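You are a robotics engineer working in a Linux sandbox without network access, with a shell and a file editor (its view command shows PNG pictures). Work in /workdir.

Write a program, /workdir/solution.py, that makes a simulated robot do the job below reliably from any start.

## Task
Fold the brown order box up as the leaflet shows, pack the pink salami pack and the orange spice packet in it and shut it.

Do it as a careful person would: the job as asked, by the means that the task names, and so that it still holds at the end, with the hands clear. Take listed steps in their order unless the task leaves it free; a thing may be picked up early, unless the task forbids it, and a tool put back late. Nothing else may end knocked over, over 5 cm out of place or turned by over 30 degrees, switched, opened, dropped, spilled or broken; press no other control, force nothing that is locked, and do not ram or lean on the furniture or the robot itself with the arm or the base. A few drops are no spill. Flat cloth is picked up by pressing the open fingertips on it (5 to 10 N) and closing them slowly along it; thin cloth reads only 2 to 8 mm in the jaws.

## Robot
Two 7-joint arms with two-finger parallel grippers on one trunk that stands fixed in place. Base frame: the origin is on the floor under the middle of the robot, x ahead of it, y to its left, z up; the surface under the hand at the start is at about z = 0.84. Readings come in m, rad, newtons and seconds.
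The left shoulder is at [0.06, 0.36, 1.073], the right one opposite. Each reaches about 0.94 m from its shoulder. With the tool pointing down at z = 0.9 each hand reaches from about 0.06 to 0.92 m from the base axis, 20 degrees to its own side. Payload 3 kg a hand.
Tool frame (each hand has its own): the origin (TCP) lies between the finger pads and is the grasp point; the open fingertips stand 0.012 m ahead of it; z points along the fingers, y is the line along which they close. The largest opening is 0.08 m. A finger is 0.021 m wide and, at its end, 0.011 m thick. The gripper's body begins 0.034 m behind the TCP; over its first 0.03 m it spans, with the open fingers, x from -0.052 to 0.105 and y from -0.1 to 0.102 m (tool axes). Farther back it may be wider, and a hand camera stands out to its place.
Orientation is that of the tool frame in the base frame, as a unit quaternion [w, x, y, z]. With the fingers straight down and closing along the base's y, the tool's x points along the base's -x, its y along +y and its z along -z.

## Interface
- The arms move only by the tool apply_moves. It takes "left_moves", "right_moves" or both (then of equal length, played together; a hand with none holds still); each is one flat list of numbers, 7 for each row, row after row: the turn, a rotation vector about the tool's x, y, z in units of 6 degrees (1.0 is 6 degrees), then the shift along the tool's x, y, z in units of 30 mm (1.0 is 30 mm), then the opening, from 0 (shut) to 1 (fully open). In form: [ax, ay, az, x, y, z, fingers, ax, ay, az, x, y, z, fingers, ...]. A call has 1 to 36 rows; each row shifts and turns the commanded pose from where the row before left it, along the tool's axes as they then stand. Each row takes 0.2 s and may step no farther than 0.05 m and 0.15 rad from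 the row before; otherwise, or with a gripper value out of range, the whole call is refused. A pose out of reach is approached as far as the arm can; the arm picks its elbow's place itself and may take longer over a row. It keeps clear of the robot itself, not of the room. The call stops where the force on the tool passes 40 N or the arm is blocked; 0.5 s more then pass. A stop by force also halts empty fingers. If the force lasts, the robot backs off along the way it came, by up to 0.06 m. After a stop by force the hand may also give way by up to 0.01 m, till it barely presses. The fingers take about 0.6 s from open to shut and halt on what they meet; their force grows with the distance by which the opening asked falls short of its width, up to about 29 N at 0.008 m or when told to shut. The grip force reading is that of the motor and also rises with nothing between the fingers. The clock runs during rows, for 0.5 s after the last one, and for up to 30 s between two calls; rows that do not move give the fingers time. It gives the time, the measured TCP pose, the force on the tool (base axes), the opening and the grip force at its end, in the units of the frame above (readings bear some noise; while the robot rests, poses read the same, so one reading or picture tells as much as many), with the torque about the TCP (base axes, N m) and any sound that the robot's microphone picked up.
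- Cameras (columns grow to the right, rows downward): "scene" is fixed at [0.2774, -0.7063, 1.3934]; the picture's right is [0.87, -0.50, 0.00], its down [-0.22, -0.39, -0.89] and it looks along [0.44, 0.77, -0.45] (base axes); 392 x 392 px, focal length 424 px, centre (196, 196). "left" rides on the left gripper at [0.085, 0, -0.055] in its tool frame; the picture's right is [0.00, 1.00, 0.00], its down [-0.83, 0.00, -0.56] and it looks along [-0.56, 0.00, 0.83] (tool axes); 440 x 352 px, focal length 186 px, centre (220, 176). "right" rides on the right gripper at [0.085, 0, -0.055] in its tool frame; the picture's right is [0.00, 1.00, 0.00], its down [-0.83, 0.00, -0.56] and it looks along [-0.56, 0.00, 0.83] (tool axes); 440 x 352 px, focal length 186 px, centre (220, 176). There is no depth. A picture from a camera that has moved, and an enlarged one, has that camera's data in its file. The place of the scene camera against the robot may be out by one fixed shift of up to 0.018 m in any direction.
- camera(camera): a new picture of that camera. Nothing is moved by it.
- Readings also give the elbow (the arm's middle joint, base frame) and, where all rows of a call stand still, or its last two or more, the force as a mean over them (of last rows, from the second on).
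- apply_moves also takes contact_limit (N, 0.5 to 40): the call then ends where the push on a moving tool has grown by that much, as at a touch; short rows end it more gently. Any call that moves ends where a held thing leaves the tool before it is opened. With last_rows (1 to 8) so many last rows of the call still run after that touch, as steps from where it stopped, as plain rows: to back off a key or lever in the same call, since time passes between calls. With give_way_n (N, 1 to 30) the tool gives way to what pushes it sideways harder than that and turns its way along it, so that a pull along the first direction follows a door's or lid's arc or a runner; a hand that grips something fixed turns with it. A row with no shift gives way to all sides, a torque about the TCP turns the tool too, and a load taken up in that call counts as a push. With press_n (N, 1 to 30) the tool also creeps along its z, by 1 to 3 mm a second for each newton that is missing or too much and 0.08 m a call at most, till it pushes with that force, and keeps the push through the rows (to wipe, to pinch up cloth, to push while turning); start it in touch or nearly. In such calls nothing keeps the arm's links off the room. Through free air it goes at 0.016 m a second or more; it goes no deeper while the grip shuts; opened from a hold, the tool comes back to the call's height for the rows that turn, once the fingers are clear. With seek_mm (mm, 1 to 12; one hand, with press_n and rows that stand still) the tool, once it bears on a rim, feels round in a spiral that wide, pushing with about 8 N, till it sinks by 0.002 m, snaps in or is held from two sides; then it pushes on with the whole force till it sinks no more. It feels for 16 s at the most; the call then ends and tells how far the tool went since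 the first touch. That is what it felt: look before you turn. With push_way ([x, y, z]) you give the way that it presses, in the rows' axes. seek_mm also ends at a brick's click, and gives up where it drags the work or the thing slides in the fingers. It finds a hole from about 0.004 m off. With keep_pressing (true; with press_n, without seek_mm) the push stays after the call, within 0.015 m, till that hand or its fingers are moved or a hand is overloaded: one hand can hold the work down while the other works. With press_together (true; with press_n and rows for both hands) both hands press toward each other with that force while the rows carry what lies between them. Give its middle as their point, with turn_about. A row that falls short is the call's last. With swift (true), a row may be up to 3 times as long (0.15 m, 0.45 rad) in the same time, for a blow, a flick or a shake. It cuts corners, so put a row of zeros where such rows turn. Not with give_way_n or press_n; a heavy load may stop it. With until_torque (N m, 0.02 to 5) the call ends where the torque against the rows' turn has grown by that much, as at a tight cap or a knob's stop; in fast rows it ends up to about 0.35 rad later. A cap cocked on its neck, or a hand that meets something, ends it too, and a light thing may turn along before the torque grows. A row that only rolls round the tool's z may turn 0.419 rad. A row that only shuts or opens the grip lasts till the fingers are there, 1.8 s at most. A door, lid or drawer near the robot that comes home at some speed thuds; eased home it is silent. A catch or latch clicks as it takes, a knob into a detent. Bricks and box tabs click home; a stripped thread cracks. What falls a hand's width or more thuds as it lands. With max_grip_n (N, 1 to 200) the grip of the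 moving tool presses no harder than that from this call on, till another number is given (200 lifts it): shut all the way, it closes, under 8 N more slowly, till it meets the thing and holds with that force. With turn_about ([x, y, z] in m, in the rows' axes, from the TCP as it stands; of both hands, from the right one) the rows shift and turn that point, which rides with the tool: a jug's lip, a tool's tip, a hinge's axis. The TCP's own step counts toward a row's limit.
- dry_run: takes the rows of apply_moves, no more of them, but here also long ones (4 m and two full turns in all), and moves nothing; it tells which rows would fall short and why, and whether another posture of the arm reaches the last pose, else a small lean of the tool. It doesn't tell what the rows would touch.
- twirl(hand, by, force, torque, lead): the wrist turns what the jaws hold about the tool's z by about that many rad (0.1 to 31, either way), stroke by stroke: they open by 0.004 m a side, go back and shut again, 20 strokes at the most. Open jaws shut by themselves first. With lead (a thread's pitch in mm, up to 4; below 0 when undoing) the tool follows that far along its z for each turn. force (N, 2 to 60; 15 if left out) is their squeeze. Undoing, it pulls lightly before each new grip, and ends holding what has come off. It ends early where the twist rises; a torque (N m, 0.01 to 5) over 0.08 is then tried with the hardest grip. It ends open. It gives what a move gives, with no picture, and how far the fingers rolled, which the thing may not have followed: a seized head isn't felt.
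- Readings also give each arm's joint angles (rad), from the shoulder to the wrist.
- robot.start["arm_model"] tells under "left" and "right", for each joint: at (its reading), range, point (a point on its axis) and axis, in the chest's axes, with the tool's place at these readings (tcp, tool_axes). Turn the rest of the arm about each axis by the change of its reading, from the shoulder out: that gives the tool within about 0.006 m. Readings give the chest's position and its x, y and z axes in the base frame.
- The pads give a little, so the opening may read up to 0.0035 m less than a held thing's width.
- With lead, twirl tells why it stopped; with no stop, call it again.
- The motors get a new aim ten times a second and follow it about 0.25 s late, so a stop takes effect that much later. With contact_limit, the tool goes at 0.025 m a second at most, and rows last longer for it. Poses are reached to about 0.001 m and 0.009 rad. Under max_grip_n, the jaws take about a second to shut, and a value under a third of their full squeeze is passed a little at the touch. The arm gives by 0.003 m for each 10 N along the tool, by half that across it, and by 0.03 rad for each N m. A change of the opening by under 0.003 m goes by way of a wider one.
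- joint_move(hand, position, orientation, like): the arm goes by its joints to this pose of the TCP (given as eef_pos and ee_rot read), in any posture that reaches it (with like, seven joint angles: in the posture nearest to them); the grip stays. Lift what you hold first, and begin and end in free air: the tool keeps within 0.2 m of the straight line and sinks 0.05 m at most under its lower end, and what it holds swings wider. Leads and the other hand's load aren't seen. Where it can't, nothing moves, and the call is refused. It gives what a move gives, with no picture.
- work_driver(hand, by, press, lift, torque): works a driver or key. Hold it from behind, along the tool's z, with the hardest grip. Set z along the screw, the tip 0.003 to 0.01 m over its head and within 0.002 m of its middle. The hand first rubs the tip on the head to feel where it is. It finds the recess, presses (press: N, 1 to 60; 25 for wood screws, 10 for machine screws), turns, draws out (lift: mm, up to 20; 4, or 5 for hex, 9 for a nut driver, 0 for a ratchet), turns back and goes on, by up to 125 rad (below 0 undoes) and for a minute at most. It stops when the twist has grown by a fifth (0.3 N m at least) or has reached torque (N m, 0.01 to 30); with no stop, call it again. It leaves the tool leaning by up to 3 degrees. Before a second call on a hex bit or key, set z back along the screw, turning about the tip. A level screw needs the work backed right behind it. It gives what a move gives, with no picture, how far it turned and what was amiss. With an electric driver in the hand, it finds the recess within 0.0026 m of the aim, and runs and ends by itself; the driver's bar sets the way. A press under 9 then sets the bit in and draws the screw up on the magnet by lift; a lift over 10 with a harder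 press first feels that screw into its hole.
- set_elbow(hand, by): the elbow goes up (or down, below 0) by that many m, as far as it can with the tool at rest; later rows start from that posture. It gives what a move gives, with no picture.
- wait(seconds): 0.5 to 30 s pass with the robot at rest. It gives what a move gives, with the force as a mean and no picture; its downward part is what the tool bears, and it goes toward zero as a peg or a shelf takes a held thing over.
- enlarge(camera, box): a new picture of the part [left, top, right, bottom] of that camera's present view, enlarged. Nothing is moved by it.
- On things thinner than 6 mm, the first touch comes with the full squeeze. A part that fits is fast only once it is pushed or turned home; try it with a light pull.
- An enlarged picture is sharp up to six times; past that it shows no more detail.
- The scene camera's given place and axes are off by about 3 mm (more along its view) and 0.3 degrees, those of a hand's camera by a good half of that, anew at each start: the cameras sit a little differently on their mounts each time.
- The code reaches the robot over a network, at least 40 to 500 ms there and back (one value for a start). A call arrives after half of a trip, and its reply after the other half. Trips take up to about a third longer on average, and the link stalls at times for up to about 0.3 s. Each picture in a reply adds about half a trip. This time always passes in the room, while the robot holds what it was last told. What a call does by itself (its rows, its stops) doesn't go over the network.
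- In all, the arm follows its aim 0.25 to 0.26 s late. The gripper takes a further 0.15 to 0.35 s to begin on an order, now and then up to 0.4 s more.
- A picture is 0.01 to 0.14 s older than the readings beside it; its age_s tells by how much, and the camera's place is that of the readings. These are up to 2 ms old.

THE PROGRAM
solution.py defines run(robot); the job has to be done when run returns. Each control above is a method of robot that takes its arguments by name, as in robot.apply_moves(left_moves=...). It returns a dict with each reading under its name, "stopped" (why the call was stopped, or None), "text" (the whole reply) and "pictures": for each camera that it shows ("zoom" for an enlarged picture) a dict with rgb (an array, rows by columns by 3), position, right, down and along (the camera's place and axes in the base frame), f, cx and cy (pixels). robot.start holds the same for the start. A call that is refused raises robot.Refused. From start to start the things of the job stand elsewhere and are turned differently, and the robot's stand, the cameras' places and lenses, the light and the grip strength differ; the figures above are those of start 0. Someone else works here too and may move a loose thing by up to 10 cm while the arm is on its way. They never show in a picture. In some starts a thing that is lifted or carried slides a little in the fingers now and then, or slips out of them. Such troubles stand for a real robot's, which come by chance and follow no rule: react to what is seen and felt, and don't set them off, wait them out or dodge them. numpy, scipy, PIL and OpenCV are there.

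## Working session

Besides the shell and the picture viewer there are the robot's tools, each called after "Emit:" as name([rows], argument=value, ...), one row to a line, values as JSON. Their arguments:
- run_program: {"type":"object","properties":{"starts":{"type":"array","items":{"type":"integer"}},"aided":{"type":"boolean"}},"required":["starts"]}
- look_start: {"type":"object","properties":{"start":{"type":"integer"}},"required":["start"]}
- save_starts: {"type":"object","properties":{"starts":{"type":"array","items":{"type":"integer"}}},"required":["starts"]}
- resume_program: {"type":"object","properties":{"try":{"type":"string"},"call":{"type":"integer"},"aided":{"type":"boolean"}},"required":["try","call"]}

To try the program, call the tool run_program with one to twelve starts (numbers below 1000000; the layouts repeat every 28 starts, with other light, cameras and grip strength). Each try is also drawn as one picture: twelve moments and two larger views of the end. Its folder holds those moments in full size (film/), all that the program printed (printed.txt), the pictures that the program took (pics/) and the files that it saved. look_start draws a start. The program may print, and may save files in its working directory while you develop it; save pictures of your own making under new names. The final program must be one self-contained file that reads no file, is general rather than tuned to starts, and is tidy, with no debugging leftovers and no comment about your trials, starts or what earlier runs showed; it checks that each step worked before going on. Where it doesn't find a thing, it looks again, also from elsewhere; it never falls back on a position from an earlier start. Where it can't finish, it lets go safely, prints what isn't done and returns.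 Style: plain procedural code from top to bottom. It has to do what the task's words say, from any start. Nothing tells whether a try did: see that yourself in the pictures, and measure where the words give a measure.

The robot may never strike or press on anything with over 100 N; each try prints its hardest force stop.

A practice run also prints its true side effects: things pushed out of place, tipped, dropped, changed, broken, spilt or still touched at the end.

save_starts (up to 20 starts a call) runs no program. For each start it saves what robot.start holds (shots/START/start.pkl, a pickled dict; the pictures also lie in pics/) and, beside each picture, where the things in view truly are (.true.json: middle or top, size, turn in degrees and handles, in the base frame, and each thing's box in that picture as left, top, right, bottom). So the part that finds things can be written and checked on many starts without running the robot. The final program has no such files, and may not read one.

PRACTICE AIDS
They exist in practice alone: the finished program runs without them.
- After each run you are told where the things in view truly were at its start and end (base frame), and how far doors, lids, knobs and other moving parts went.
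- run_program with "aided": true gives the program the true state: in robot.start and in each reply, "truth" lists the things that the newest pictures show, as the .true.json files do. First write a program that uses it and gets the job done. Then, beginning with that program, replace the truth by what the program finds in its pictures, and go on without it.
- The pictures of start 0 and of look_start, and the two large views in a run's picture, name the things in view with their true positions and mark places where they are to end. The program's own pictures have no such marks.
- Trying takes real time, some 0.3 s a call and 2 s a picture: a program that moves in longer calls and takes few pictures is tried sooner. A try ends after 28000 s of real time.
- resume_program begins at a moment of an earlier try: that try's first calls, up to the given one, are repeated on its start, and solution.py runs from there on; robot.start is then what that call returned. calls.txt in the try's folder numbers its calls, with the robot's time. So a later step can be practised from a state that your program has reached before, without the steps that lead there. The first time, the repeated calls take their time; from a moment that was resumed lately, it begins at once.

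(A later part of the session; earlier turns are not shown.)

```bash
cd /workdir; ls; ls dev tmp | head -120; wc dev/p*.py
```

```text
__pycache__
dev
pics
runs
shots
solution.py
start0
tmp
dev:
arm.py
build.py
chk.py
e.py
e2.py
e_back.py
e_ear.py
e_roll.py
fitlib.py
hook.py
k2.py
kin.py
kin1.py
l.sh
last.sh
lay.py
lib0.py
lid.sh
mk.sh
mkexp.py
mont.py
p1_model.py
p2_vision.py
p3_motion.py
p4_steps.py
p5_lid.py
pl2.py
place.py
rec.py
rect.py
sec.sh
steps.py
sub.py
sum.sh
t.py
t5.py
t6.py
t_all.py
t_fit.py
t_leaf.py
t_pack.py
t_packets.py
t_plan.py
t_vis.py
tl.sh
top.py
tri.py
two.py
x_barrier.py
x_both.py
x_end.py
x_jam.py
x_lean.py

tmp:
a.png
b.png
body.py
dev_065
dev_066
dev_067
dev_069
dev_069b.py
dev_071
dev_072
dev_073
e.py
e72.py
e73.py
ed.py
ed1.py
ed2.py
ed3.py
g1.py
g2.py
g3.py
k1.txt
k2.txt
k3.txt
k4.txt
l1.png
m.png
m.py
m2.py
rec.pkl
t.py
t1.py
t2.py
t73.py
v1.py
  197  1046  7405 dev/p1_model.py
  227  1407 11430 dev/p2_vision.py
  294  1675 13461 dev/p3_motion.py
  570  3534 27300 dev/p4_steps.py
  332  1951 15366 dev/p5_lid.py
   11    31   402 dev/pl2.py
   47   201  2893 dev/place.py
 1678  9845 78257 total
```

```bash
cd /workdir; cat dev/p3_motion.py
```

```text
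# ---------------------------------------------------------------- moving the hands

def note(reply):
    """Keep a reply's readings and sounds."""
    for hand in BOTH:
        name = NAME[hand]
        if name + '_eef_pos' in reply:
            w, x, y, z = reply[name + '_ee_rot']
            reading[hand] = {'place': np.array(reply[name + '_eef_pos']) * 1000,
                             'axes': Rotation.from_quat([x, y, z, w]).as_matrix(),
                             'opening': reply[name + '_gripper_width'] * 1000,
                             'joints': reply.get(name + '_joint angles'),
                             'force': np.array(reply.get(name + '_mean force', reply[name + '_ft_force']))}
    sounds.extend(line for line in reply['text'].split('\n') if line.startswith('heard'))
    return reply


def resync(hand):
    """Take the hand's aim from its readings; under load the arm stands short of its aim."""
    now = reading[hand]
    give = now['force'] * [0.15, 0.15, 0.4] if np.linalg.norm(now['force']) > 3 else 0
    aim[hand] = (now['place'] - give, now['axes'], aim[hand][2])


def move(robot, hand, *poses, step=30, swing=7, slack=12, again=True, **options):
    """Take a hand through poses, in straight rows of at most `step` mm and `swing` degrees.

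    With a contact limit among the options, it tells whether the hand touched something.
    After a mere jolt to either hand, or when card has slid out from between open fingers,
    it goes on once, more slowly.
    """
    pressing.pop(hand, None)
    rows, goals = [], []
    for number, (place, axes, opening) in enumerate(poses):
        start, start_axes, _ = aim[hand]
        spin = spin_between(start_axes, axes)
        count = int(np.ceil(max(1, np.linalg.norm(place - start) / step, np.linalg.norm(spin) / swing)))
        for k in range(count):
            shift = (place - start) / count @ start_axes @ turned(spin * k / count)
            rows.append([*spin / count / 6, *shift / 30, opening / 80])
            goals.append(number)
        aim[hand] = (place, axes, opening)
    for first in range(0, len(rows), 36):
        numbers = [float(number) for row in rows[first:first + 36] for number in row]
        reply = note(robot.apply_moves(**{NAME[hand] + '_moves': numbers}, **options))
        if reply['stopped']:
            break
    miss = np.linalg.norm(reading[hand]['place'] - aim[hand][0])
    short = 'out of reach' in reply['text']
    if reply['stopped'] or short:
        resync(hand)
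    elif 'press_n' in options:
        axes = aim[hand][1]
        resync(hand)
        aim[hand] = (aim[hand][0], axes, aim[hand][2])
    elif miss > 2 and np.linalg.norm(reading[hand]['force']) < 2.5:
        resync(hand)
    if reply['stopped'] and 'contact_limit' in options:
        return True
    harmless = 'limit at 4[01] N|held thing left' if aim[hand][2] > NARROW else 'limit at 4[01] N'
    halt = re.search(rf'row (\d+) .({NAME[hand]}.*({harmless})|{NAME[-hand]}.*limit at 4\d N)', reply['stopped'] or '')
    if halt and again:
        resync(-hand)
        if -hand in pressing:
            bear_down(robot, -hand, pressing[-hand])
        rest = poses[goals[first + int(halt[1]) - 1]:]
        return move(robot, hand, *rest, step=step / 2, swing=swing, slack=slack, again=False, **options)
    require(not reply['stopped'], f"the {NAME[hand]} hand was stopped: {reply['stopped']}")
    require(not short or miss < slack, f'the {NAME[hand]} hand cannot reach its place')
    return False


def sink_to(robot, hand, pose):
    """Come down to a pose just over the counter, in steps that take out what the arm misses it by."""
    for _ in range(4):
        resync(hand)
        above = reading[hand]['place'][2] - pose[0][2]
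        if above < 0.45:
            break
        move(robot, hand, backed_off(pose, 0, 0.3 * above - 0.2))


def swing_to(robot, hand, pose, posture):
    """Go to a pose by the joints, in the arm's posture that is nearest to the given one."""
    x, y, z, w = Rotation.from_matrix(pose[1]).as_quat().tolist()
    note(robot.joint_move(hand=NAME[hand], position=(pose[0] / 1000).tolist(), orientation=[w, x, y, z], like=posture))
    resync(hand)


def grip(robot, hand, opening, **options):
    move(robot, hand, (*aim[hand][:2], opening), **options)


def push(robot, hand, force, way, *poses, **options):
    """Run through poses, or stand, while pushing steadily along `way` of the box frame."""
    way = (rot_z(state['yaw']) @ way @ aim[hand][1]).tolist()
    move(robot, hand, *(poses or [aim[hand]] * 8), press_n=force, push_way=way, **options)


def push_till_felt(robot, hand, force, way, **options):
    for _ in range(4):
        push(robot, hand, force, way, **options)
        if -reading[hand]['force'] @ rot_z(state['yaw']) @ way > 0.6 * force:
            return
    raise Failed(f'the {NAME[hand]} hand did not meet the card')


def bear_down(robot, hand, force):
    """Press down, and keep pressing while the other hand works."""
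    push_till_felt(robot, hand, force, -UP, keep_pressing=True)
    pressing[hand] = force


def ease_off(robot, hand):
    resync(hand)
    move(robot, hand, (reading[hand]['place'], *aim[hand][1:]))


def pinch(robot, hand, what):
    grip(robot, hand, 0, max_grip_n=200)
    require(0.8 < reading[hand]['opening'] < 6, f'the {NAME[hand]} hand did not get hold of the {what}')


def carry(robot, hand, goal):
    """Slide the box, which the hand holds, to a goal (x, y, yaw) on the counter."""
    place, axes, opening = aim[hand]
    point, axes = to_box(place), rot_z(-state['yaw']) @ axes
    state.update(zip(('x', 'y', 'yaw'), goal))
    move(robot, hand, put(point, axes, opening, (0, 0, 0)), step=10, swing=3.5)


# ---------------------------------------------------------------- looking

def view_pose(target, azimuth, distance, height):
    """The pose whose camera has `target` in the clear part of its picture, from that side and height."""
    eye = target + [distance * cos(azimuth), distance * sin(azimuth), height]
    axes = tool(azimuth, bearing([height, distance]) - 20)
    return eye - axes @ CAMERA_PLACE, axes, 80


def go_near(robot, hand, pose):
    """Take a free hand to a high pose, or as near to it as the arm reaches with ease, in a plain posture."""
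    place, axes, opening = pose
    across, aside, along = (place - [*SHOULDER[hand], SHOULDER_HEIGHT]) @ axes - [0, 0, 210]
    too_far = max(0, np.hypot(np.hypot(across, aside) - 88, along) - 660)
    inward = axes @ [across, aside, along] / np.linalg.norm([across, aside, along]) * [1, 1, 0]
    resync(hand)
    move(robot, hand, (place - too_far * inward, axes, opening), step=45, swing=8, slack=60)
    joints = reading[hand]['joints']
    if abs(joints[0]) > 0.6 or abs(joints[2]) > 1.5 or joints[5] < 0.3:
        slew = hand * np.radians(bearing((place - 210 * axes[:, 2])[:2] - SHOULDER[hand]))
        roll = (slew - hand * np.radians(bearing(axes[:, 1]) - 90) + np.pi) % (2 * np.pi) - np.pi
        with suppress(robot.Refused):
            swing_to(robot, hand, aim[hand], [float(slew / 2), 0.1, float(slew / 2), joints[3], 0, 1.3, float(roll)])


def take_view(robot, hand, pose=None):
    if pose is not None:
        go_near(robot, hand, pose)
    return make_view(note(robot.camera(camera=NAME[hand]))['pictures'][NAME[hand]], hand)


def watch_pose(hand, height=320):
    """Where a hand waits, high on its own side of the box, with the whole box in sight."""
    azimuth = min(150, state['yaw'] + 90 - 90 * hand)
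    return view_pose(put([0, 20, 60], np.eye(3), spot=(0, 0, 0))[0], azimuth, 280, height)


def park(robot, hand):
    """Take a hand out of the other one's way, to before its own shoulder."""
    place = [*SHOULDER[hand], scene['height'] + 300] + rot_z(scene['bearing']) @ [370, -162 * hand, 0]
    go_near(robot, hand, (place, tool(180 + scene['bearing']), 80))


def look(robot, hands, expected=None, height=320):
    """Withdraw the given hands and measure the box with their cameras."""
    fit_box([take_view(robot, hand, watch_pose(hand, height)) for hand in hands], expected or {})


def blank_middle():
    return put([0, BLANK_MIDDLE.imag, 0], np.eye(3), spot=(0, 0, 0))[0]


def look_at_blank(robot):
    views = [take_view(robot, LEFT, view_pose(blank_middle(), 180 + scene['bearing'], 150, 380))]
    search_place(views, range(-60, 61, 6))
    fit_box(views, {})


def find_blank(robot):
    """Find the flat blank: from where the hands stand, else from above several places."""
    tries = [(LEFT, None), (RIGHT, None)]
    tries += [(LEFT, view_pose(np.array([x, y, scene['height']]), 180, 150, 400))
              for x, y in ((650, 250), (650, 0), (600, 500), (350, 650))]
    for hand, pose in tries:
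        try:
            views = [take_view(robot, hand, pose)]
            search_place(views, range(-180, 180, 8))
            fit_edges(views, {'x': 30, 'y': 30, 'yaw': 10})
            if covered(views) > 0.85:
                return
        except Failed:
            continue
    raise Failed('the flat box was not found')


def search_packet(robot, hand, name):
    """Look down on where a packet was last seen, then about the right of the box; gives the packets seen with it."""
    places = [scene[name]] if name in scene else []
    places += [box_origin()[:2] + rot_z(scene['bearing'])[:2, :2] @ shift
               for shift in ((0, -380), (0, -520), (0, -220), (0, -80))]
    for place in places:
        found = find_packets(take_view(robot, hand, view_pose(np.array([*place, scene['height']]), 200, 60, 320)))
        if name in found:
            return found
    raise Failed(f'the {name} was not found')


def feel_counter_top(robot):
    axes = rot_z(-state['yaw']) @ tool(180)
    move(robot, LEFT, put([-30, 0, 60], axes), put([-30, 0, 15], axes), step=45)
    push_till_felt(robot, LEFT, 6, -UP)
    scene['height'] = reading[LEFT]['place'][2] - 12 - CARD
    move(robot, LEFT, shifted(LEFT, [0, 0, 100]))


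def feel_counter_edge(robot, hand, target):
    """Where the counter's edge crosses the line from the robot toward a place on it, well before the shoulder."""
    way = rot_z(min(bearing(target), 36))[:, 0]
    axes = tool(bearing(-way))
    start = way * max(440, np.linalg.norm(target) - 260) + (scene['height'] + 12) * UP
    move(robot, hand, (start + 110 * UP, axes, NARROW), (start + 15 * UP, axes, NARROW), step=45)
    require(not move(robot, hand, (start - 10 * UP, axes, NARROW), contact_limit=8), 'the counter is too near')
    require(move(robot, hand, (start - 10 * UP + 220 * way, axes, NARROW), contact_limit=8), 'the counter is too far')
    push_till_felt(robot, hand, 5, way @ rot_z(state['yaw']))
    touch = reading[hand]['place'] + 8 * way
    move(robot, hand, (touch - 30 * way, axes, NARROW), (touch - 30 * way + 200 * UP, axes, NARROW), step=45)
    return touch[:2]


def find_leaflet(robot, tray):
    """The near left corner of the leaflet, which stands behind the tray and is known by its brown drawings.

    If it shows from nowhere, all the room behind the tray is kept clear.
    """
    frame = rot_z(scene['bearing'])
    for along in (30, 110, -50):
        target = [*tray, scene['height']] + frame @ [90, along, 0]
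        view = take_view(robot, RIGHT, view_pose(target, 180 + scene['bearing'], 170, 330))
        box_mask = cv2.dilate(silhouette(view, state), np.ones((11, 11), np.uint8))
        drawings = [unproject(view, pixels, 55) @ frame for pixels in blobs(view['card'] & ~box_mask, 150)]
        low = [points for points in drawings
               if 200 < points[:, 0].min() - scene['edge'] < 320 and points[:, 1].max() < scene['tray'][1] + 380]
        if low:
            leftmost = max(low, key=lambda points: points[:, 1].max())
            return np.array([leftmost[:, 0].min() - 5, leftmost[:, 1].max() + 50])
    return np.array([scene['edge'] + 240, scene['tray'][1] + 300])


def survey(robot):
    """Find the blank, the packets on their tray, the counter's top and edge, and the leaflet."""
    find_blank(robot)
    found = find_packets(take_view(robot, RIGHT))
    for name in PACKETS:
        if name not in found:
            found.update(search_packet(robot, RIGHT, name))
        scene[name] = found[name][0]
    tray = np.mean([scene[name] for name in PACKETS], axis=0)
    park(robot, RIGHT)
    look_at_blank(robot)
    feel_counter_top(robot)
    left = feel_counter_edge(robot, LEFT, 0.8 * box_origin()[:2] + 0.2 * tray)
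    park(robot, LEFT)
    right = feel_counter_edge(robot, RIGHT, tray)
    scene['bearing'] = bearing(left - right) - 90
    frame = rot_z(scene['bearing'])[:2, :2]
    scene['edge'], scene['tray'] = left @ frame[:, 0], tray @ frame
    scene['leaflet'] = find_leaflet(robot, tray)
    park(robot, RIGHT)


def calibrate(robot):
    """Measure how the cameras sit on the hands, from views of the flat blank from several sides."""
    views = []
    for hand, distance, azimuths in ((RIGHT, 230, (215, 255, 295)), (LEFT, 150, (225, 160, 95))):
        park(robot, -hand)
        for azimuth in azimuths:
            views.append(take_view(robot, hand, view_pose(blank_middle(), azimuth + scene['bearing'], distance, 330)))
    go_near(robot, LEFT, watch_pose(LEFT))
    mounts = {('mount', hand, k): 2.5 if k < 3 else 0.3 for hand in BOTH for k in range(6)}
    fit_edges(views, {'x': 20, 'y': 20, 'yaw': 10, 'blur': 1, **mounts})
    require(covered(views) > 0.8, 'the flat box does not look as it should')
```

```bash
cd /workdir; cat dev/p4_steps.py
```

```text
# ---------------------------------------------------------------- laying the blank ready

def counter_goal(inward, along, yaw):
    """The (x, y, yaw) of a place given from the counter's edge."""
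    x, y, _ = rot_z(scene['bearing']) @ [scene['edge'] + inward, along, 0]
    return x, y, yaw + scene['bearing']


def work_line(tray_room):
    """How far along the counter the box is worked on: clear of tray and leaflet, within both arms' reach."""
    shoulder = SHOULDER[RIGHT] @ rot_z(scene['bearing'])[:2, :2]
    within_reach = shoulder[1] + np.sqrt(max(0, 745 ** 2 - (scene['edge'] + 70 - shoulder[0]) ** 2))
    return max(scene['tray'][1] + tray_room, scene['leaflet'][1] + 10, within_reach)


def slanting():
    """Whether the counter runs away from the right arm so steeply that no one place on it suits both hands."""
    return scene['bearing'] > 15


def work_place(tray_room, worker=None):
    """Where the box is worked on, square to the counter.

    On a slanting counter it is turned square to the robot for a given hand's work: close to edge and tray
    for the right hand, which else falls short, and farther in for the left one, which else is cramped.
    """
    if not (worker and slanting()):
        return counter_goal(np.clip(578 - scene['edge'], 58, 80), work_line(tray_room), -90)
    corner = 88 * sin(scene['bearing']) + 46 * cos(scene['bearing'])
    inward, along = (corner - 6, 230) if worker == RIGHT else (corner + 46, 305)
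    return counter_goal(inward, scene['tray'][1] + along, -90 - scene['bearing'])


def crowding(points, ahead=0, beside=0):
    """How far points on the counter come into the room of the tray or, with some margins, of the leaflet."""
    points = points * unit(-scene['bearing'])
    tray = 125 - np.abs(points - complex(*scene['tray']))
    leaflet = np.minimum(points.real + ahead - scene['leaflet'][0], scene['leaflet'][1] + beside - points.imag) + 10
    return np.maximum(0, np.maximum(tray, leaflet))


def danger(place, yaw):
    """How far the flat blank crowds other things, or is too near to falling off the counter."""
    outline = place[..., None] + RIM_PLACE[::12] @ [1, 1j, 0] * unit(yaw)[..., None]
    inward = ((place + BLANK_MIDDLE * unit(yaw)) * unit(-scene['bearing'])).real - scene['edge']
    return crowding(outline).max(-1) + np.maximum(0, 60 - inward)


def slid(place, yaw, edge, way, length):
    """The blank's place and yaw after a finger has pushed at a point of its edge."""
    moment = (np.conj(edge - BLANK_MIDDLE) * way).imag
    travel = length / (1 + (moment / BLANK_RADIUS) ** 2)
    turn = np.degrees(travel * moment / BLANK_RADIUS ** 2)
    return place + BLANK_MIDDLE * (unit(yaw) - unit(yaw + turn)) + way * travel * unit(yaw + turn / 2), yaw + turn


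def misplacement(place, yaw, goal):
    shift = place + BLANK_MIDDLE * unit(yaw) - complex(*goal[:2]) - BLANK_MIDDLE * unit(goal[2])
    return np.hypot(np.abs(shift), 2.5 * (yaw - goal[2]))


def choose_push(place, yaw, goal, useless):
    """The first push (edge point, way, length) of the best row of pushes toward the goal, or None."""
    best, least = None, misplacement(place, yaw, goal) - 4
    places, yaws, firsts = np.array([place]), np.array([yaw]), None
    for depth in range(6):
        after, turned_to = slid(places[:, None, None], yaws[:, None, None], PUSH_EDGES[:, None], PUSH_WAYS[:, None], PUSH_LENGTHS)
        finger = after + (PUSH_EDGES - 22 * PUSH_WAYS)[:, None] * unit(turned_to)
        dangers = danger(after, turned_to)
        reach = np.abs(finger - complex(*SHOULDER[LEFT]))
        allowed = ((reach > 290) & (reach < 790) & (crowding(finger, 20, 100) == 0)
                   & (np.abs(turned_to - turned_to[..., :1]) < 35) & (dangers < dangers[..., :1] + 1))
        allowed[:, np.isin(PUSH_EDGES, useless)] = False
        pushes = np.argwhere(np.logical_and.accumulate(allowed, axis=2) & (PUSH_LENGTHS > 0))
        if not len(pushes):
            break
        places, yaws = after[tuple(pushes.T)], turned_to[tuple(pushes.T)]
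        firsts = firsts[pushes[:, 0]] if depth else pushes[:, 1:]
        costs = misplacement(places, yaws, goal) + 2 * dangers[tuple(pushes.T)] + 9 * depth
        order = np.argsort(costs)
        if costs[order[0]] < least:
            (point, length), least = firsts[order[0]], costs[order[0]]
            best = PUSH_EDGES[point], PUSH_WAYS[point], PUSH_LENGTHS[length]
        cells = np.round(np.c_[places.real / 25, places.imag / 25, yaws / 8])[order]
        kept = order[np.sort(np.unique(cells, axis=0, return_index=True)[1])[:120]]
        places, yaws, firsts = places[kept], yaws[kept], firsts[kept]
    return best


def push_blank(robot, edge, way, length):
    place, yaw = complex(state['x'], state['y']), state['yaw']

    def finger(travel, gap, height=CARD / 2):
        now, turned_to = slid(place, yaw, edge, way, travel)
        normal = way * unit(turned_to)
        slant = turned_to + np.angle(way, deg=True) - scene['bearing']
        point = now + edge * unit(turned_to) - normal * (gap + 9 * abs(cos(slant)) + FLANK * abs(sin(slant)))
        droop = np.interp(scene['edge'] - (point * unit(-scene['bearing'])).real, (25, 90), (0, 12))
        return np.array([point.real, point.imag, scene['height'] + height - droop + 12]), tool(180 + scene['bearing']), NARROW

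    move(robot, LEFT, finger(0, 11, 40), finger(0, 11, 7), step=45)
    sink_to(robot, LEFT, finger(0, 11))
    move(robot, LEFT, *[finger(travel, 0) for travel in np.linspace(0, length, length // 12 + 2)],
         finger(length, 0), finger(length, 6, 3), finger(length, 8, 40))
    place, yaw = slid(place, yaw, edge, way, length)
    state.update(x=place.real, y=place.imag, yaw=yaw)


def ready_place():
    """Where the flat blank is to lie: turned so far that the left hand reaches beyond its tuck."""
    for yaw in range(-52, -27, 4):
        goal = counter_goal(62, work_line(320), yaw)
        wrist = complex(*goal[:2]) + (-45 + 313j) * unit(goal[2])
        if abs(wrist - complex(*SHOULDER[LEFT])) < 760:
            break
    return goal


def lay_blank_ready(robot):
    """Push the blank by its edges to where both hands reach what they need of it."""
    goal, before, chosen, useless = ready_place(), None, None, []
    for _ in range(20):
        look_at_blank(robot)
        state['yaw'] = (state['yaw'] - goal[2] + 180) % 360 - 180 + goal[2]
        place = complex(state['x'], state['y'])
        useless = useless + [chosen[0]] if chosen and misplacement(place, state['yaw'], before) < 3 else []
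        before = state['x'], state['y'], state['yaw']
        off = misplacement(place, state['yaw'], goal)
        chosen = off > 20 and choose_push(place, state['yaw'], goal, useless)
        if not chosen:
            break
        with suppress(Failed):
            push_blank(robot, *chosen)
    require(off < 45, 'the flat box could not be laid ready')


# ---------------------------------------------------------------- back and front wall

def hold_base(robot, u):
    axes = tool(-90, 25)
    move(robot, RIGHT, put([u, 0, 30], axes, NARROW, (9, 0, 12)), put([u, 0, 16], axes, NARROW, (9, 0, 12)), step=20)
    bear_down(robot, RIGHT, 24)


def lift_edge(robot, hand, force, way, arc, axis, stages):
    """Lift a flat flap by pushing against its edge while rising along `arc`, a function of the angle."""
    push_till_felt(robot, hand, force, way)
    for first, last in zip(stages, stages[1:]):
        angles = np.linspace(first, last, int((last - first) / 2.3) + 2)[1:]
        push(robot, hand, force, turned((first + 5) * np.array(axis)) @ way,
             *[shifted(hand, arc(angle) - arc(first)) for angle in angles])


def lift_lid_end(robot):
    """Bend the back wall up a little, so that a finger gets under the far end of the lid."""
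    edge, way = np.array([-100, 181.8, 0]), np.array([0.33, -0.944, 0])

    def arc(angle):
        return np.array([0, 135.4 * cos(angle), 135.4 * sin(angle)])

    def finger(point):
        return put(point, tool(199), NARROW, (0, -FLANK, 12))

    move(robot, LEFT, finger(edge - 10 * way + 60 * UP), finger(edge - 10 * way + 7 * UP), step=40)
    sink_to(robot, LEFT, finger(edge - 10 * way + UP))
    lift_edge(robot, LEFT, 8, way, arc, (1, 0, 0), (0, 14, 42))
    low = edge + arc(12) - arc(0)
    move(robot, LEFT, *[shifted(LEFT, arc(angle) - arc(42) - (42 - angle) / 7 * way) for angle in np.linspace(38.5, 14, 8)],
         finger(low - 7 * way), finger(low - 13 * way), finger(low - 30 * way + 50 * UP))


def tuck_pinch_pose(back_wall, lid, tuck, opening=0, rise=0, lean=0):
    """The fingers on the end of the tuck, in line with it, for these angles of the three creases."""
    point = (lid_hinge(back_wall) + rot_x(back_wall + lid) @ [-45, 89.7, 0]
             + rot_x(back_wall + lid + tuck) @ [0, 45, 0] + rise * UP)
    return put(point, rot_x(back_wall + lid + tuck - 90) @ tool(180, lean), opening, (0, 0, 0))


def fold_back_wall(robot):
    """Raise the back wall with the lid on it, and fold it far over so that it stays up."""
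    def scoop(angle, radius, opening=80):
        point = [-45, 46.4 + radius * cos(angle), radius * sin(angle)]
        return put(point, rot_x(-20) @ tool(180), opening, (0, opening / 2, 0))

    go_near(robot, RIGHT, put([120, -40, 230], tool(-90, 10)))
    swing_to(robot, RIGHT, put([60, -20, 150], tool(-90, 25)), [-0.1, 0.8, 0.85, 1.6, -1, 0.7, 0.3])
    if card_point('tuck', 0, 251)[2] < 25:
        hold_base(robot, -30)
        look(robot, [LEFT])
        lift_lid_end(robot)
        ease_off(robot, RIGHT)
        move(robot, RIGHT, shifted(RIGHT, [0, 0, 25]), step=8)
    hold_base(robot, 60)
    look(robot, [LEFT], {'back wall': max(12, state['back wall'])})
    require(card_point('tuck', 0, 251)[2] > 22, 'the lid did not come up off the counter')

    now = bearing(card_point('tuck', 0, 251)[1:] - [46.4, 0])
    move(robot, LEFT, scoop(now + 15, 244), scoop(now, 222), step=40)
    move(robot, LEFT, scoop(now - 7.5, 212), step=15)
    move(robot, LEFT, *[scoop(angle, 202, np.interp(angle, (50, 75), (80, 24))) for angle in np.arange(now - 7.5, 85, 3.3)])
    move(robot, LEFT, scoop(88, 195, 24), step=12)
    move(robot, LEFT, tuck_pinch_pose(90, 12, 4, 24), step=12)
    state.update({'back wall': 90, 'lid': 3, 'tuck': 1})
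    pinch(robot, LEFT, 'tuck')
    move(robot, RIGHT, shifted(RIGHT, [0, -10, 20]), shifted(RIGHT, [70, -55, 55]), shifted(RIGHT, [150, -170, 130]), step=40)
    if slanting():      # the fold would bring the left wrist too near to its shoulder
        park(robot, RIGHT)
        carry(robot, LEFT, counter_goal(62, scene['tray'][1] + 280, -42))

    for first, last, lid, tuck in ((90, 110, 12, 10), (110, 130, 10, 6), (130, 148, 5, 0), (148, 120, 3, 0), (120, 81, 3, 0)):
        angles = np.linspace(first, last, abs(last - first) // 5 + 2)[1:]
        move(robot, LEFT, *[tuck_pinch_pose(angle, lid, tuck, rise=1) for angle in angles], step=48, swing=8)
    done.add('back wall folded')
    drag_to_edge(robot)


def edge_place():
    """Where the front wall sticks out over the counter's edge; on a slant, so that the right wrist stays bent."""
    turn = scene['bearing'] / 4
    return counter_goal(53 + 62 * sin(turn), work_line(340) + 5, -90 - turn)


def drag_to_edge(robot):
    """Drag the blank by its tuck till the front wall sticks out over the counter's edge, and let go."""
    carry(robot, LEFT, counter_goal(60, work_line(340) + 25, (state['yaw'] - scene['bearing'] - 90) / 2))
    carry(robot, LEFT, edge_place())
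    grip(robot, LEFT, 56)
    move(robot, LEFT, backed_off(aim[LEFT], 50))
    look(robot, BOTH, {'back wall': 66})


def inset(u, v):
    """How far a place of the box frame lies in from the counter's edge."""
    return (put([u, v, 0], np.eye(3), spot=(0, 0, 0))[0] @ rot_z(scene['bearing']))[0] - scene['edge']


def raise_back_wall(robot):
    if 'back wall folded' not in done:
        fold_back_wall(robot)
    for _ in range(2):
        if -20 < inset(62, -46.4) < 22 and abs(state['yaw'] - edge_place()[2]) < 12:
            break
        pose = tuck_pinch_pose(state['back wall'], state['lid'], state['tuck'], 50)
        move(robot, LEFT, backed_off(pose, 50, 30), backed_off(pose, 40), pose)
        pinch(robot, LEFT, 'tuck')
        move(robot, LEFT, tuck_pinch_pose(81, 3, 0, rise=1), step=12)
        drag_to_edge(robot)
    require(state['back wall'] > 50, 'the back wall does not stay up')
    require(-20 < inset(62, -46.4) < 22, "the front wall does not stick out over the counter's edge")


def front_pinch_pose(side, u, lean, angle, opening=0, rise=0):
    """The fingers on the front wall's upper edge, near one of its ends."""
    point = [side * u, -46.4 - 50 * cos(angle), 1.5 + 50 * sin(angle) + rise]
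    return put(point, rot_x(90 - angle) @ tool(90 - 90 * side, lean), opening, (0, 0, 0))


def turn_up_front_wall(robot):
    """Pinch the front wall where it sticks out, turn it up, and slide the blank back onto the counter."""
    def wall(angle, opening=0, rise=0):
        return front_pinch_pose(RIGHT, 62, 12, angle, opening, rise)

    grip(robot, RIGHT, 40)
    swing_to(robot, RIGHT, backed_off(wall(0, 40), 45, 120), [0.91, 0.74, 0.26, 2.08, -2.06, 1.57, 1.19])
    move(robot, RIGHT, backed_off(wall(0, 40), 45), step=40)
    move(robot, RIGHT, wall(0, 40), step=15)
    pinch(robot, RIGHT, 'front wall')
    state['front wall'] = 44
    move(robot, RIGHT, *[wall(angle) for angle in np.linspace(0, 94, 19)[1:]])
    move(robot, RIGHT, *[wall(angle, rise=0.5) for angle in (88, 82, 75, 68)])
    carry(robot, RIGHT, work_place(340, LEFT))
    move(robot, RIGHT, wall(61), wall(54))
    grip(robot, RIGHT, 40)
    move(robot, RIGHT, backed_off(aim[RIGHT], 40), backed_off(aim[RIGHT], 40, 60))
    look(robot, BOTH, {'front wall': 44})


def fold_front_wall(robot):
    """Raise the front wall, and push it far over so that it stays upright."""
    def finger(angle, radius=50, gap=0):
        point = [-20, -46.4 - gap, 1.5] + rot_x(-angle) @ [0, -radius, -1.5]
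        return put(point, tool(-90), NARROW, (-9, 0, 12))

    if state['front wall'] < 25:
        turn_up_front_wall(robot)
        require(state['front wall'] > 25, 'the front wall did not come up')
    holder = tool(0, 25)
    move(robot, RIGHT, put([145, 0, 90], holder, 72), put([145, 0, 30], holder, 72), step=40)
    move(robot, RIGHT, put([145, 0, 12], holder, 72, (9, 0, 12)), step=20)
    bear_down(robot, RIGHT, 30)

    now = np.interp(state['front wall'], (40, 90), (20, 90))
    move(robot, LEFT, finger(80, 110, 50), finger(now, 50, 14), step=40)
    move(robot, LEFT, *[finger(angle) for angle in np.linspace(now, 130, 22)], step=8)
    move(robot, LEFT, *[finger(angle) for angle in np.linspace(130, 146, 6)])
    push(robot, LEFT, 28, np.array([0, 0.4, -0.92]), *[aim[LEFT]] * 12)
    move(robot, LEFT, *[finger(angle) for angle in np.linspace(150, 80, 19)])
    move(robot, LEFT, finger(75, 50, 10), shifted(LEFT, [-80, -20, 70]))
    ease_off(robot, RIGHT)
    move(robot, RIGHT, shifted(RIGHT, [20, 0, 80]))
    look(robot, BOTH, {'front wall': 84, ('front ear', LEFT): -9, ('front ear', RIGHT): -9})
    require(state['front wall'] > 77, 'the front wall does not stay upright')


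# ---------------------------------------------------------------- the side walls

def hold_front_wall(robot, hand):
    """Pinch the front wall, and hold the box down by it."""
    u, lean = (62, 34) if hand == LEFT else (56, 28)
    pose = front_pinch_pose(hand, u, lean, state['front wall'], 32)
    move(robot, hand, backed_off(pose, 60, 60), backed_off(pose, 45), step=40)
    move(robot, hand, pose, step=15)
    pinch(robot, hand, 'front wall')
    move(robot, hand, front_pinch_pose(hand, u, lean, 88, rise=0.5))
    state['front wall'] = 88
    if slanting():
        carry(robot, hand, work_place(240, -hand))
    bear_down(robot, hand, 12)


def release(robot, hand, opening):
    ease_off(robot, hand)
    grip(robot, hand, opening)
    move(robot, hand, backed_off(aim[hand], 60))


def fold_back_ear(robot, side):
    """Push the ear in by its outer corner, then stroke it against the back wall."""
    wall = state['back wall']
    pushed_wall, leans = (max(76, wall), (28, 28, 25, 18, 15)) if side == RIGHT else (88, (20, 20, 14, 8, 8))

    def corner(ear, wall, yaw, lean, gap):
        point = [0, 46.4, 1.5] + rot_x(wall) @ [side * (84.9 + 42.6 * cos(ear)), 42, 42.6 * sin(ear)]
        return put(point, tool(-90 + side * yaw, lean), 80, (3, side * (54 + gap), 4))

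    def stroke(u, gap):
        point = [side * u, 44.9 + 38 * cos(wall) / sin(wall) - gap, 38]
        return put(point, tool(-90, leans[4]), 64, (-9, side * 46, 12))

    start = corner(0, wall, 45, leans[0], 10)
    move(robot, side, backed_off(start, 70, 30), backed_off(start, 40), step=40)
    move(robot, side, start, step=15)
    move(robot, side, corner(0, wall, 45, leans[0], -2), corner(12, pushed_wall, 42, leans[1], -2),
         corner(30, pushed_wall, 25, leans[2], -2), corner(55, (pushed_wall + wall) / 2, 5, leans[3], 0), step=6, swing=4.5)
    move(robot, side, stroke(100, 20), stroke(86, 26), stroke(68, 28), stroke(55, 19), stroke(49, 9), step=8)
    move(robot, side, stroke(55, 20), stroke(68, 29), stroke(86, 31), step=6)
    move(robot, side, stroke(106, 29), backed_off(stroke(106, 29), 60), step=20)


def fold_front_ear(robot, side):
    """Push the ear in from the front and stroke it against the front wall, keeping well away from its crease."""
    def finger(u, v, z=36):
        return put([side * u, v, z], tool(-90), 48, (9, side * 38, 12))

    move(robot, side, finger(108, -92, 100), finger(108, -92))
    stroke = [finger(108, -45), finger(103, -29), finger(88, -25), finger(72, -25), finger(59, -30), finger(52, -37)]
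    require(not move(robot, side, *stroke, step=8, contact_limit=15), 'the front ear jammed')
    move(robot, side, finger(64, -32), finger(92, -32), step=7)
    move(robot, side, finger(110, -32), finger(130, -31, 70))


def lift_side(robot, side):
    """Bend the end of the side strip up, so that a finger gets under it."""
    def arc(angle):
        return np.array([side * 64 * cos(angle), 0, 64 * sin(angle) + min(9, 0.45 * angle)])

    def finger(z):
        return put([side * 224, -24, z], tool(-90), NARROW, (0, side * FLANK, 12))

    move(robot, side, finger(60), step=40)
    move(robot, side, finger(7))
    sink_to(robot, side, finger(1.2))
    lift_edge(robot, side, 6, np.array([-side, 0, 0]), arc, (0, -side, 0), (0, 12, 28, 45))
    move(robot, side, *[shifted(side, arc(angle) - arc(45)) for angle in (38, 30, 22)])
    move(robot, side, shifted(side, [side * 15, 0, 0]))


def raise_side(robot, side, low):
    """Scoop the side strip up against the ears, from the height `low`, and bend its end over them."""
    def finger(u, z, opening=80, lean=20):
        return put([side * u, -22, z], rot_y(side * lean) @ tool(-90), opening, (0, -side * opening / 2, 12))

    move(robot, side, finger(232, 60), finger(230, low), finger(214, low), step=20)
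    angles = np.arange(10, 91, 4)
    move(robot, side, *[finger(84.3 + radius * cos(angle), radius * sin(angle) - 11, np.interp(angle, (40, 90), (80, 40)))
                        for angle, radius in zip(angles, np.interp(angles, (8, 30), (128, 123)))])
    move(robot, side, *[finger(88 + 46 * cos(angle), 63 + 46 * sin(angle), 36, angle / 6) for angle in range(100, 171, 10)])
    move(robot, side, finger(52, 92, 36, 28), finger(100, 102, 40), finger(160, 100, 40), step=12)


def wall_pose(side, z, opening, lean=0):
    """The fingers astride a side wall."""
    return put([side * 85, -12, z], tool(-90, lean), opening)


def roll_side(robot, side, lean):
    """Roll the inner wall down over the ears with one finger."""
    def finger(u, z, opening=64):
        return put([side * u, -12, z], tool(-90, lean), opening, (0, side * opening / 2, 12))

    move(robot, side, finger(190, 135), finger(190, 94), step=40)
    move(robot, side, finger(150, 94), finger(110, 97), finger(75, 92), finger(63, 78), finger(61, 54), step=8)
    move(robot, side, finger(61, 53, 48), finger(61, 53, 32), finger(61, 50, 32), step=4)
    move(robot, side, finger(62, 40, 30), finger(64, 28, 28), finger(68, 26, 24), step=6)


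def squeeze_side(robot, side, lean):
    """Squeeze the double wall together. Where its tab sticks on the base, easing the grip lets it go on."""
    move(robot, side, wall_pose(side, 23 + 0.3 * lean, 0, lean), step=2, max_grip_n=200)
    for _ in range(8):
        grip(robot, side, 0, max_grip_n=200)
        if reading[side]['opening'] < 10.3:
            break
        move(robot, side, *[aim[side]] * 4, max_grip_n=3)
    require(7 < reading[side]['opening'] < 12, 'the inner wall did not roll in')
    state.update({('outer wall', side): 90, ('wall top', side): 70, ('inner wall', side): 110})


def click_home(robot, side, heard_before):
    """Slide the lightly closed fingers down the double wall till its tab clicks into the base."""
    move(robot, side, *[aim[side]] * 4, max_grip_n=5)
    for force in (12, 20, 30, 30):
        if not any('click' in sound for sound in sounds[heard_before:]):
            push(robot, side, force, -UP)
    require(any('click' in sound for sound in sounds[heard_before:]), "the side wall's tab did not click home")
    locked = [(name, side) for name in ('front ear', 'back ear', 'outer wall', 'wall top', 'inner wall')]
    state.update(dict.fromkeys(locked, 90))
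    done.update(locked)
    ease_off(robot, side)
    grip(robot, side, 24, max_grip_n=200)


def seat_side_wall(robot, side):
    """Press a side wall fully home with the palm."""
    move(robot, side, wall_pose(side, 30, 24), step=15)
    move(robot, side, wall_pose(side, 21, 24), step=5)
    push_till_felt(robot, side, 25, -UP)


def raise_outer_wall(robot, side):
    """Fold in a side's ears and raise its strip, while the other hand holds the front wall."""
    hold_front_wall(robot, -side)
    look(robot, [side])
    if state['outer wall', side] > 20:
        return
    ears = {('back ear', side): 80, ('front ear', side): 85}
    fold_back_ear(robot, side)
    fold_front_ear(robot, side)
    look(robot, [side], {'back wall': state['back wall'] - 10 * (side == RIGHT), **ears})
    require(all(state[ear] > 30 for ear in ears), 'the ears do not stay folded in')
    state.update(ears)
    done.update(ears)
    sticks_out = inset(side * 214, -12) < -25
    if not sticks_out:
        lift_side(robot, side)
    raise_side(robot, side, -18 if sticks_out else 7)
    held = {key: state[key] for key in ('x', 'y', 'yaw')}
    look(robot, [side], {('outer wall', side): 46, ('wall top', side): 33})
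    state.update(held)
    require(state['outer wall', side] > 20, 'the side wall did not come up')


def behind_tuck_pose(angle, radius=203, gap=0):
    """The left hand's far finger behind the end of the upright lid."""
    point = [-45, 46.4 + radius * cos(angle) + gap, 1.5 + radius * sin(angle)]
    return put(point, tool(180, 20), 48, (0, 24, 0))


def hold_back_wall_upright(robot):
    """Change the left hand's hold from the front wall to the tuck; the right one steadies the box meanwhile.

    The back ear passes under the side wall's top only while that is still open.
    """
    def strip(z):
        return put([130, -8, z], tool(-90, 10), 80, (0, 0, 0))

    if state['inner wall', RIGHT] < 70:
        move(robot, RIGHT, strip(175), strip(135), step=40)
        move(robot, RIGHT, strip(92), step=15)
        pinch(robot, RIGHT, 'side strip')
    else:
        move(robot, RIGHT, wall_pose(RIGHT, 130, 50, 10), wall_pose(RIGHT, 27, 50, 10), step=20)
        grip(robot, RIGHT, 0)
    release(robot, LEFT, 48)
    go_near(robot, LEFT, watch_pose(LEFT))
    now = bearing(card_point('tuck', 0, 251)[1:] - [46.4, 1.5])
    move(robot, LEFT, behind_tuck_pose(now + 18, 260), behind_tuck_pose(now, 240), behind_tuck_pose(now, 204, 22), step=40)
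    move(robot, LEFT, *[behind_tuck_pose(angle) for angle in np.linspace(now, 92, 18)])
    move(robot, LEFT, tuck_pinch_pose(88, 8, 4, 24, lean=20), step=8)
    pinch(robot, LEFT, 'tuck')
    bear_down(robot, LEFT, 5)
    release(robot, RIGHT, 80)
    look(robot, [RIGHT], {'back wall': 88, 'lid': 8, 'tuck': 4})
    require(state['back wall'] > 81, 'the back wall did not come upright')


def build_right_side(robot):
    if ('inner wall', RIGHT) in done:
        return
    raise_outer_wall(robot, RIGHT)
    goal = work_place(240, RIGHT)
    if np.hypot(*box_origin()[:2] - goal[:2]) > 15:
        ease_off(robot, LEFT)
        carry(robot, LEFT, goal)
        bear_down(robot, LEFT, 12)
        look(robot, [RIGHT])
    hold_back_wall_upright(robot)
    heard_before = len(sounds)
    roll_side(robot, RIGHT, 10)
    squeeze_side(robot, RIGHT, 10)
    click_home(robot, RIGHT, heard_before)
    ease_off(robot, LEFT)
    grip(robot, LEFT, 48)
    move(robot, LEFT, shifted(LEFT, [0, 22, 0]), step=8)
    seat_side_wall(robot, RIGHT)
    grip(robot, RIGHT, 0)
    bear_down(robot, RIGHT, 16)
    state.update({'back wall': 83, 'lid': 3, 'tuck': 1})


def take_side_wall(robot, side):
    """Hold the box by a side wall, leaning clear of the wing and the other arm, unless the hand does so already."""
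    if reading[side]['force'][2] < 8:
        lean = np.interp(state['y'], (70, 170), (30, 38)) if side == RIGHT else 16
        pose = put([side * 85, -24, 63], tool(-90, lean), 30, (0, 0, -16))
        move(robot, side, backed_off(pose, 60, 60), backed_off(pose, 50), step=40)
        move(robot, side, pose, step=12)
        grip(robot, side, 0, max_grip_n=200)
        require(7 < reading[side]['opening'] < 13, f'the {NAME[side]} hand did not get hold of the side wall')
        if slanting():
            carry(robot, side, work_place(240, RIGHT if side == LEFT else None))
        bear_down(robot, side, 14)


def open_lid_wide(robot):
    """Bend the lid back out of the way, with the left hand astride the tuck."""
    def finger(angle, beyond=0):
        radius, lean = np.interp(angle, (0, 70), (108, 125)) + beyond, np.interp(angle, (0, 70), (12, 0))
        point = [-45, 52 + radius * cos(angle), 64 + radius * sin(angle)]
        return put(point, rot_x(lean) @ tool(180, 20), 56, (0, -28, 12))

    if slanting():
        release(robot, LEFT, 48)
        release(robot, RIGHT, 30)
        look(robot, BOTH)
    if reading[RIGHT]['force'][2] < 8:
        take_side_wall(robot, RIGHT)
        move(robot, LEFT, finger(lid_elevation() + 12, 65), step=40)
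    start = lid_elevation() + 12
    move(robot, LEFT, finger(start), step=10)
    for first, last in ((start, 40), (40, -8), (-8, 60)):
        move(robot, LEFT, *[finger(angle) for angle in np.linspace(first, last, 17)[1:]])
    move(robot, LEFT, shifted(LEFT, [-150, -60, 40]))
    release(robot, RIGHT, 30)
    look(robot, BOTH, {'lid': -45})
    require(state['lid'] < -25, 'the lid does not stay open')


def build_left_side(robot):
    if ('inner wall', LEFT) in done:
        return
    raise_outer_wall(robot, LEFT)
    heard_before = len(sounds)
    roll_side(robot, LEFT, 0)
    squeeze_side(robot, LEFT, 0)
    click_home(robot, LEFT, heard_before)
    seat_side_wall(robot, LEFT)
    release(robot, LEFT, 24)
    release(robot, RIGHT, 32)
    look(robot, BOTH)
```

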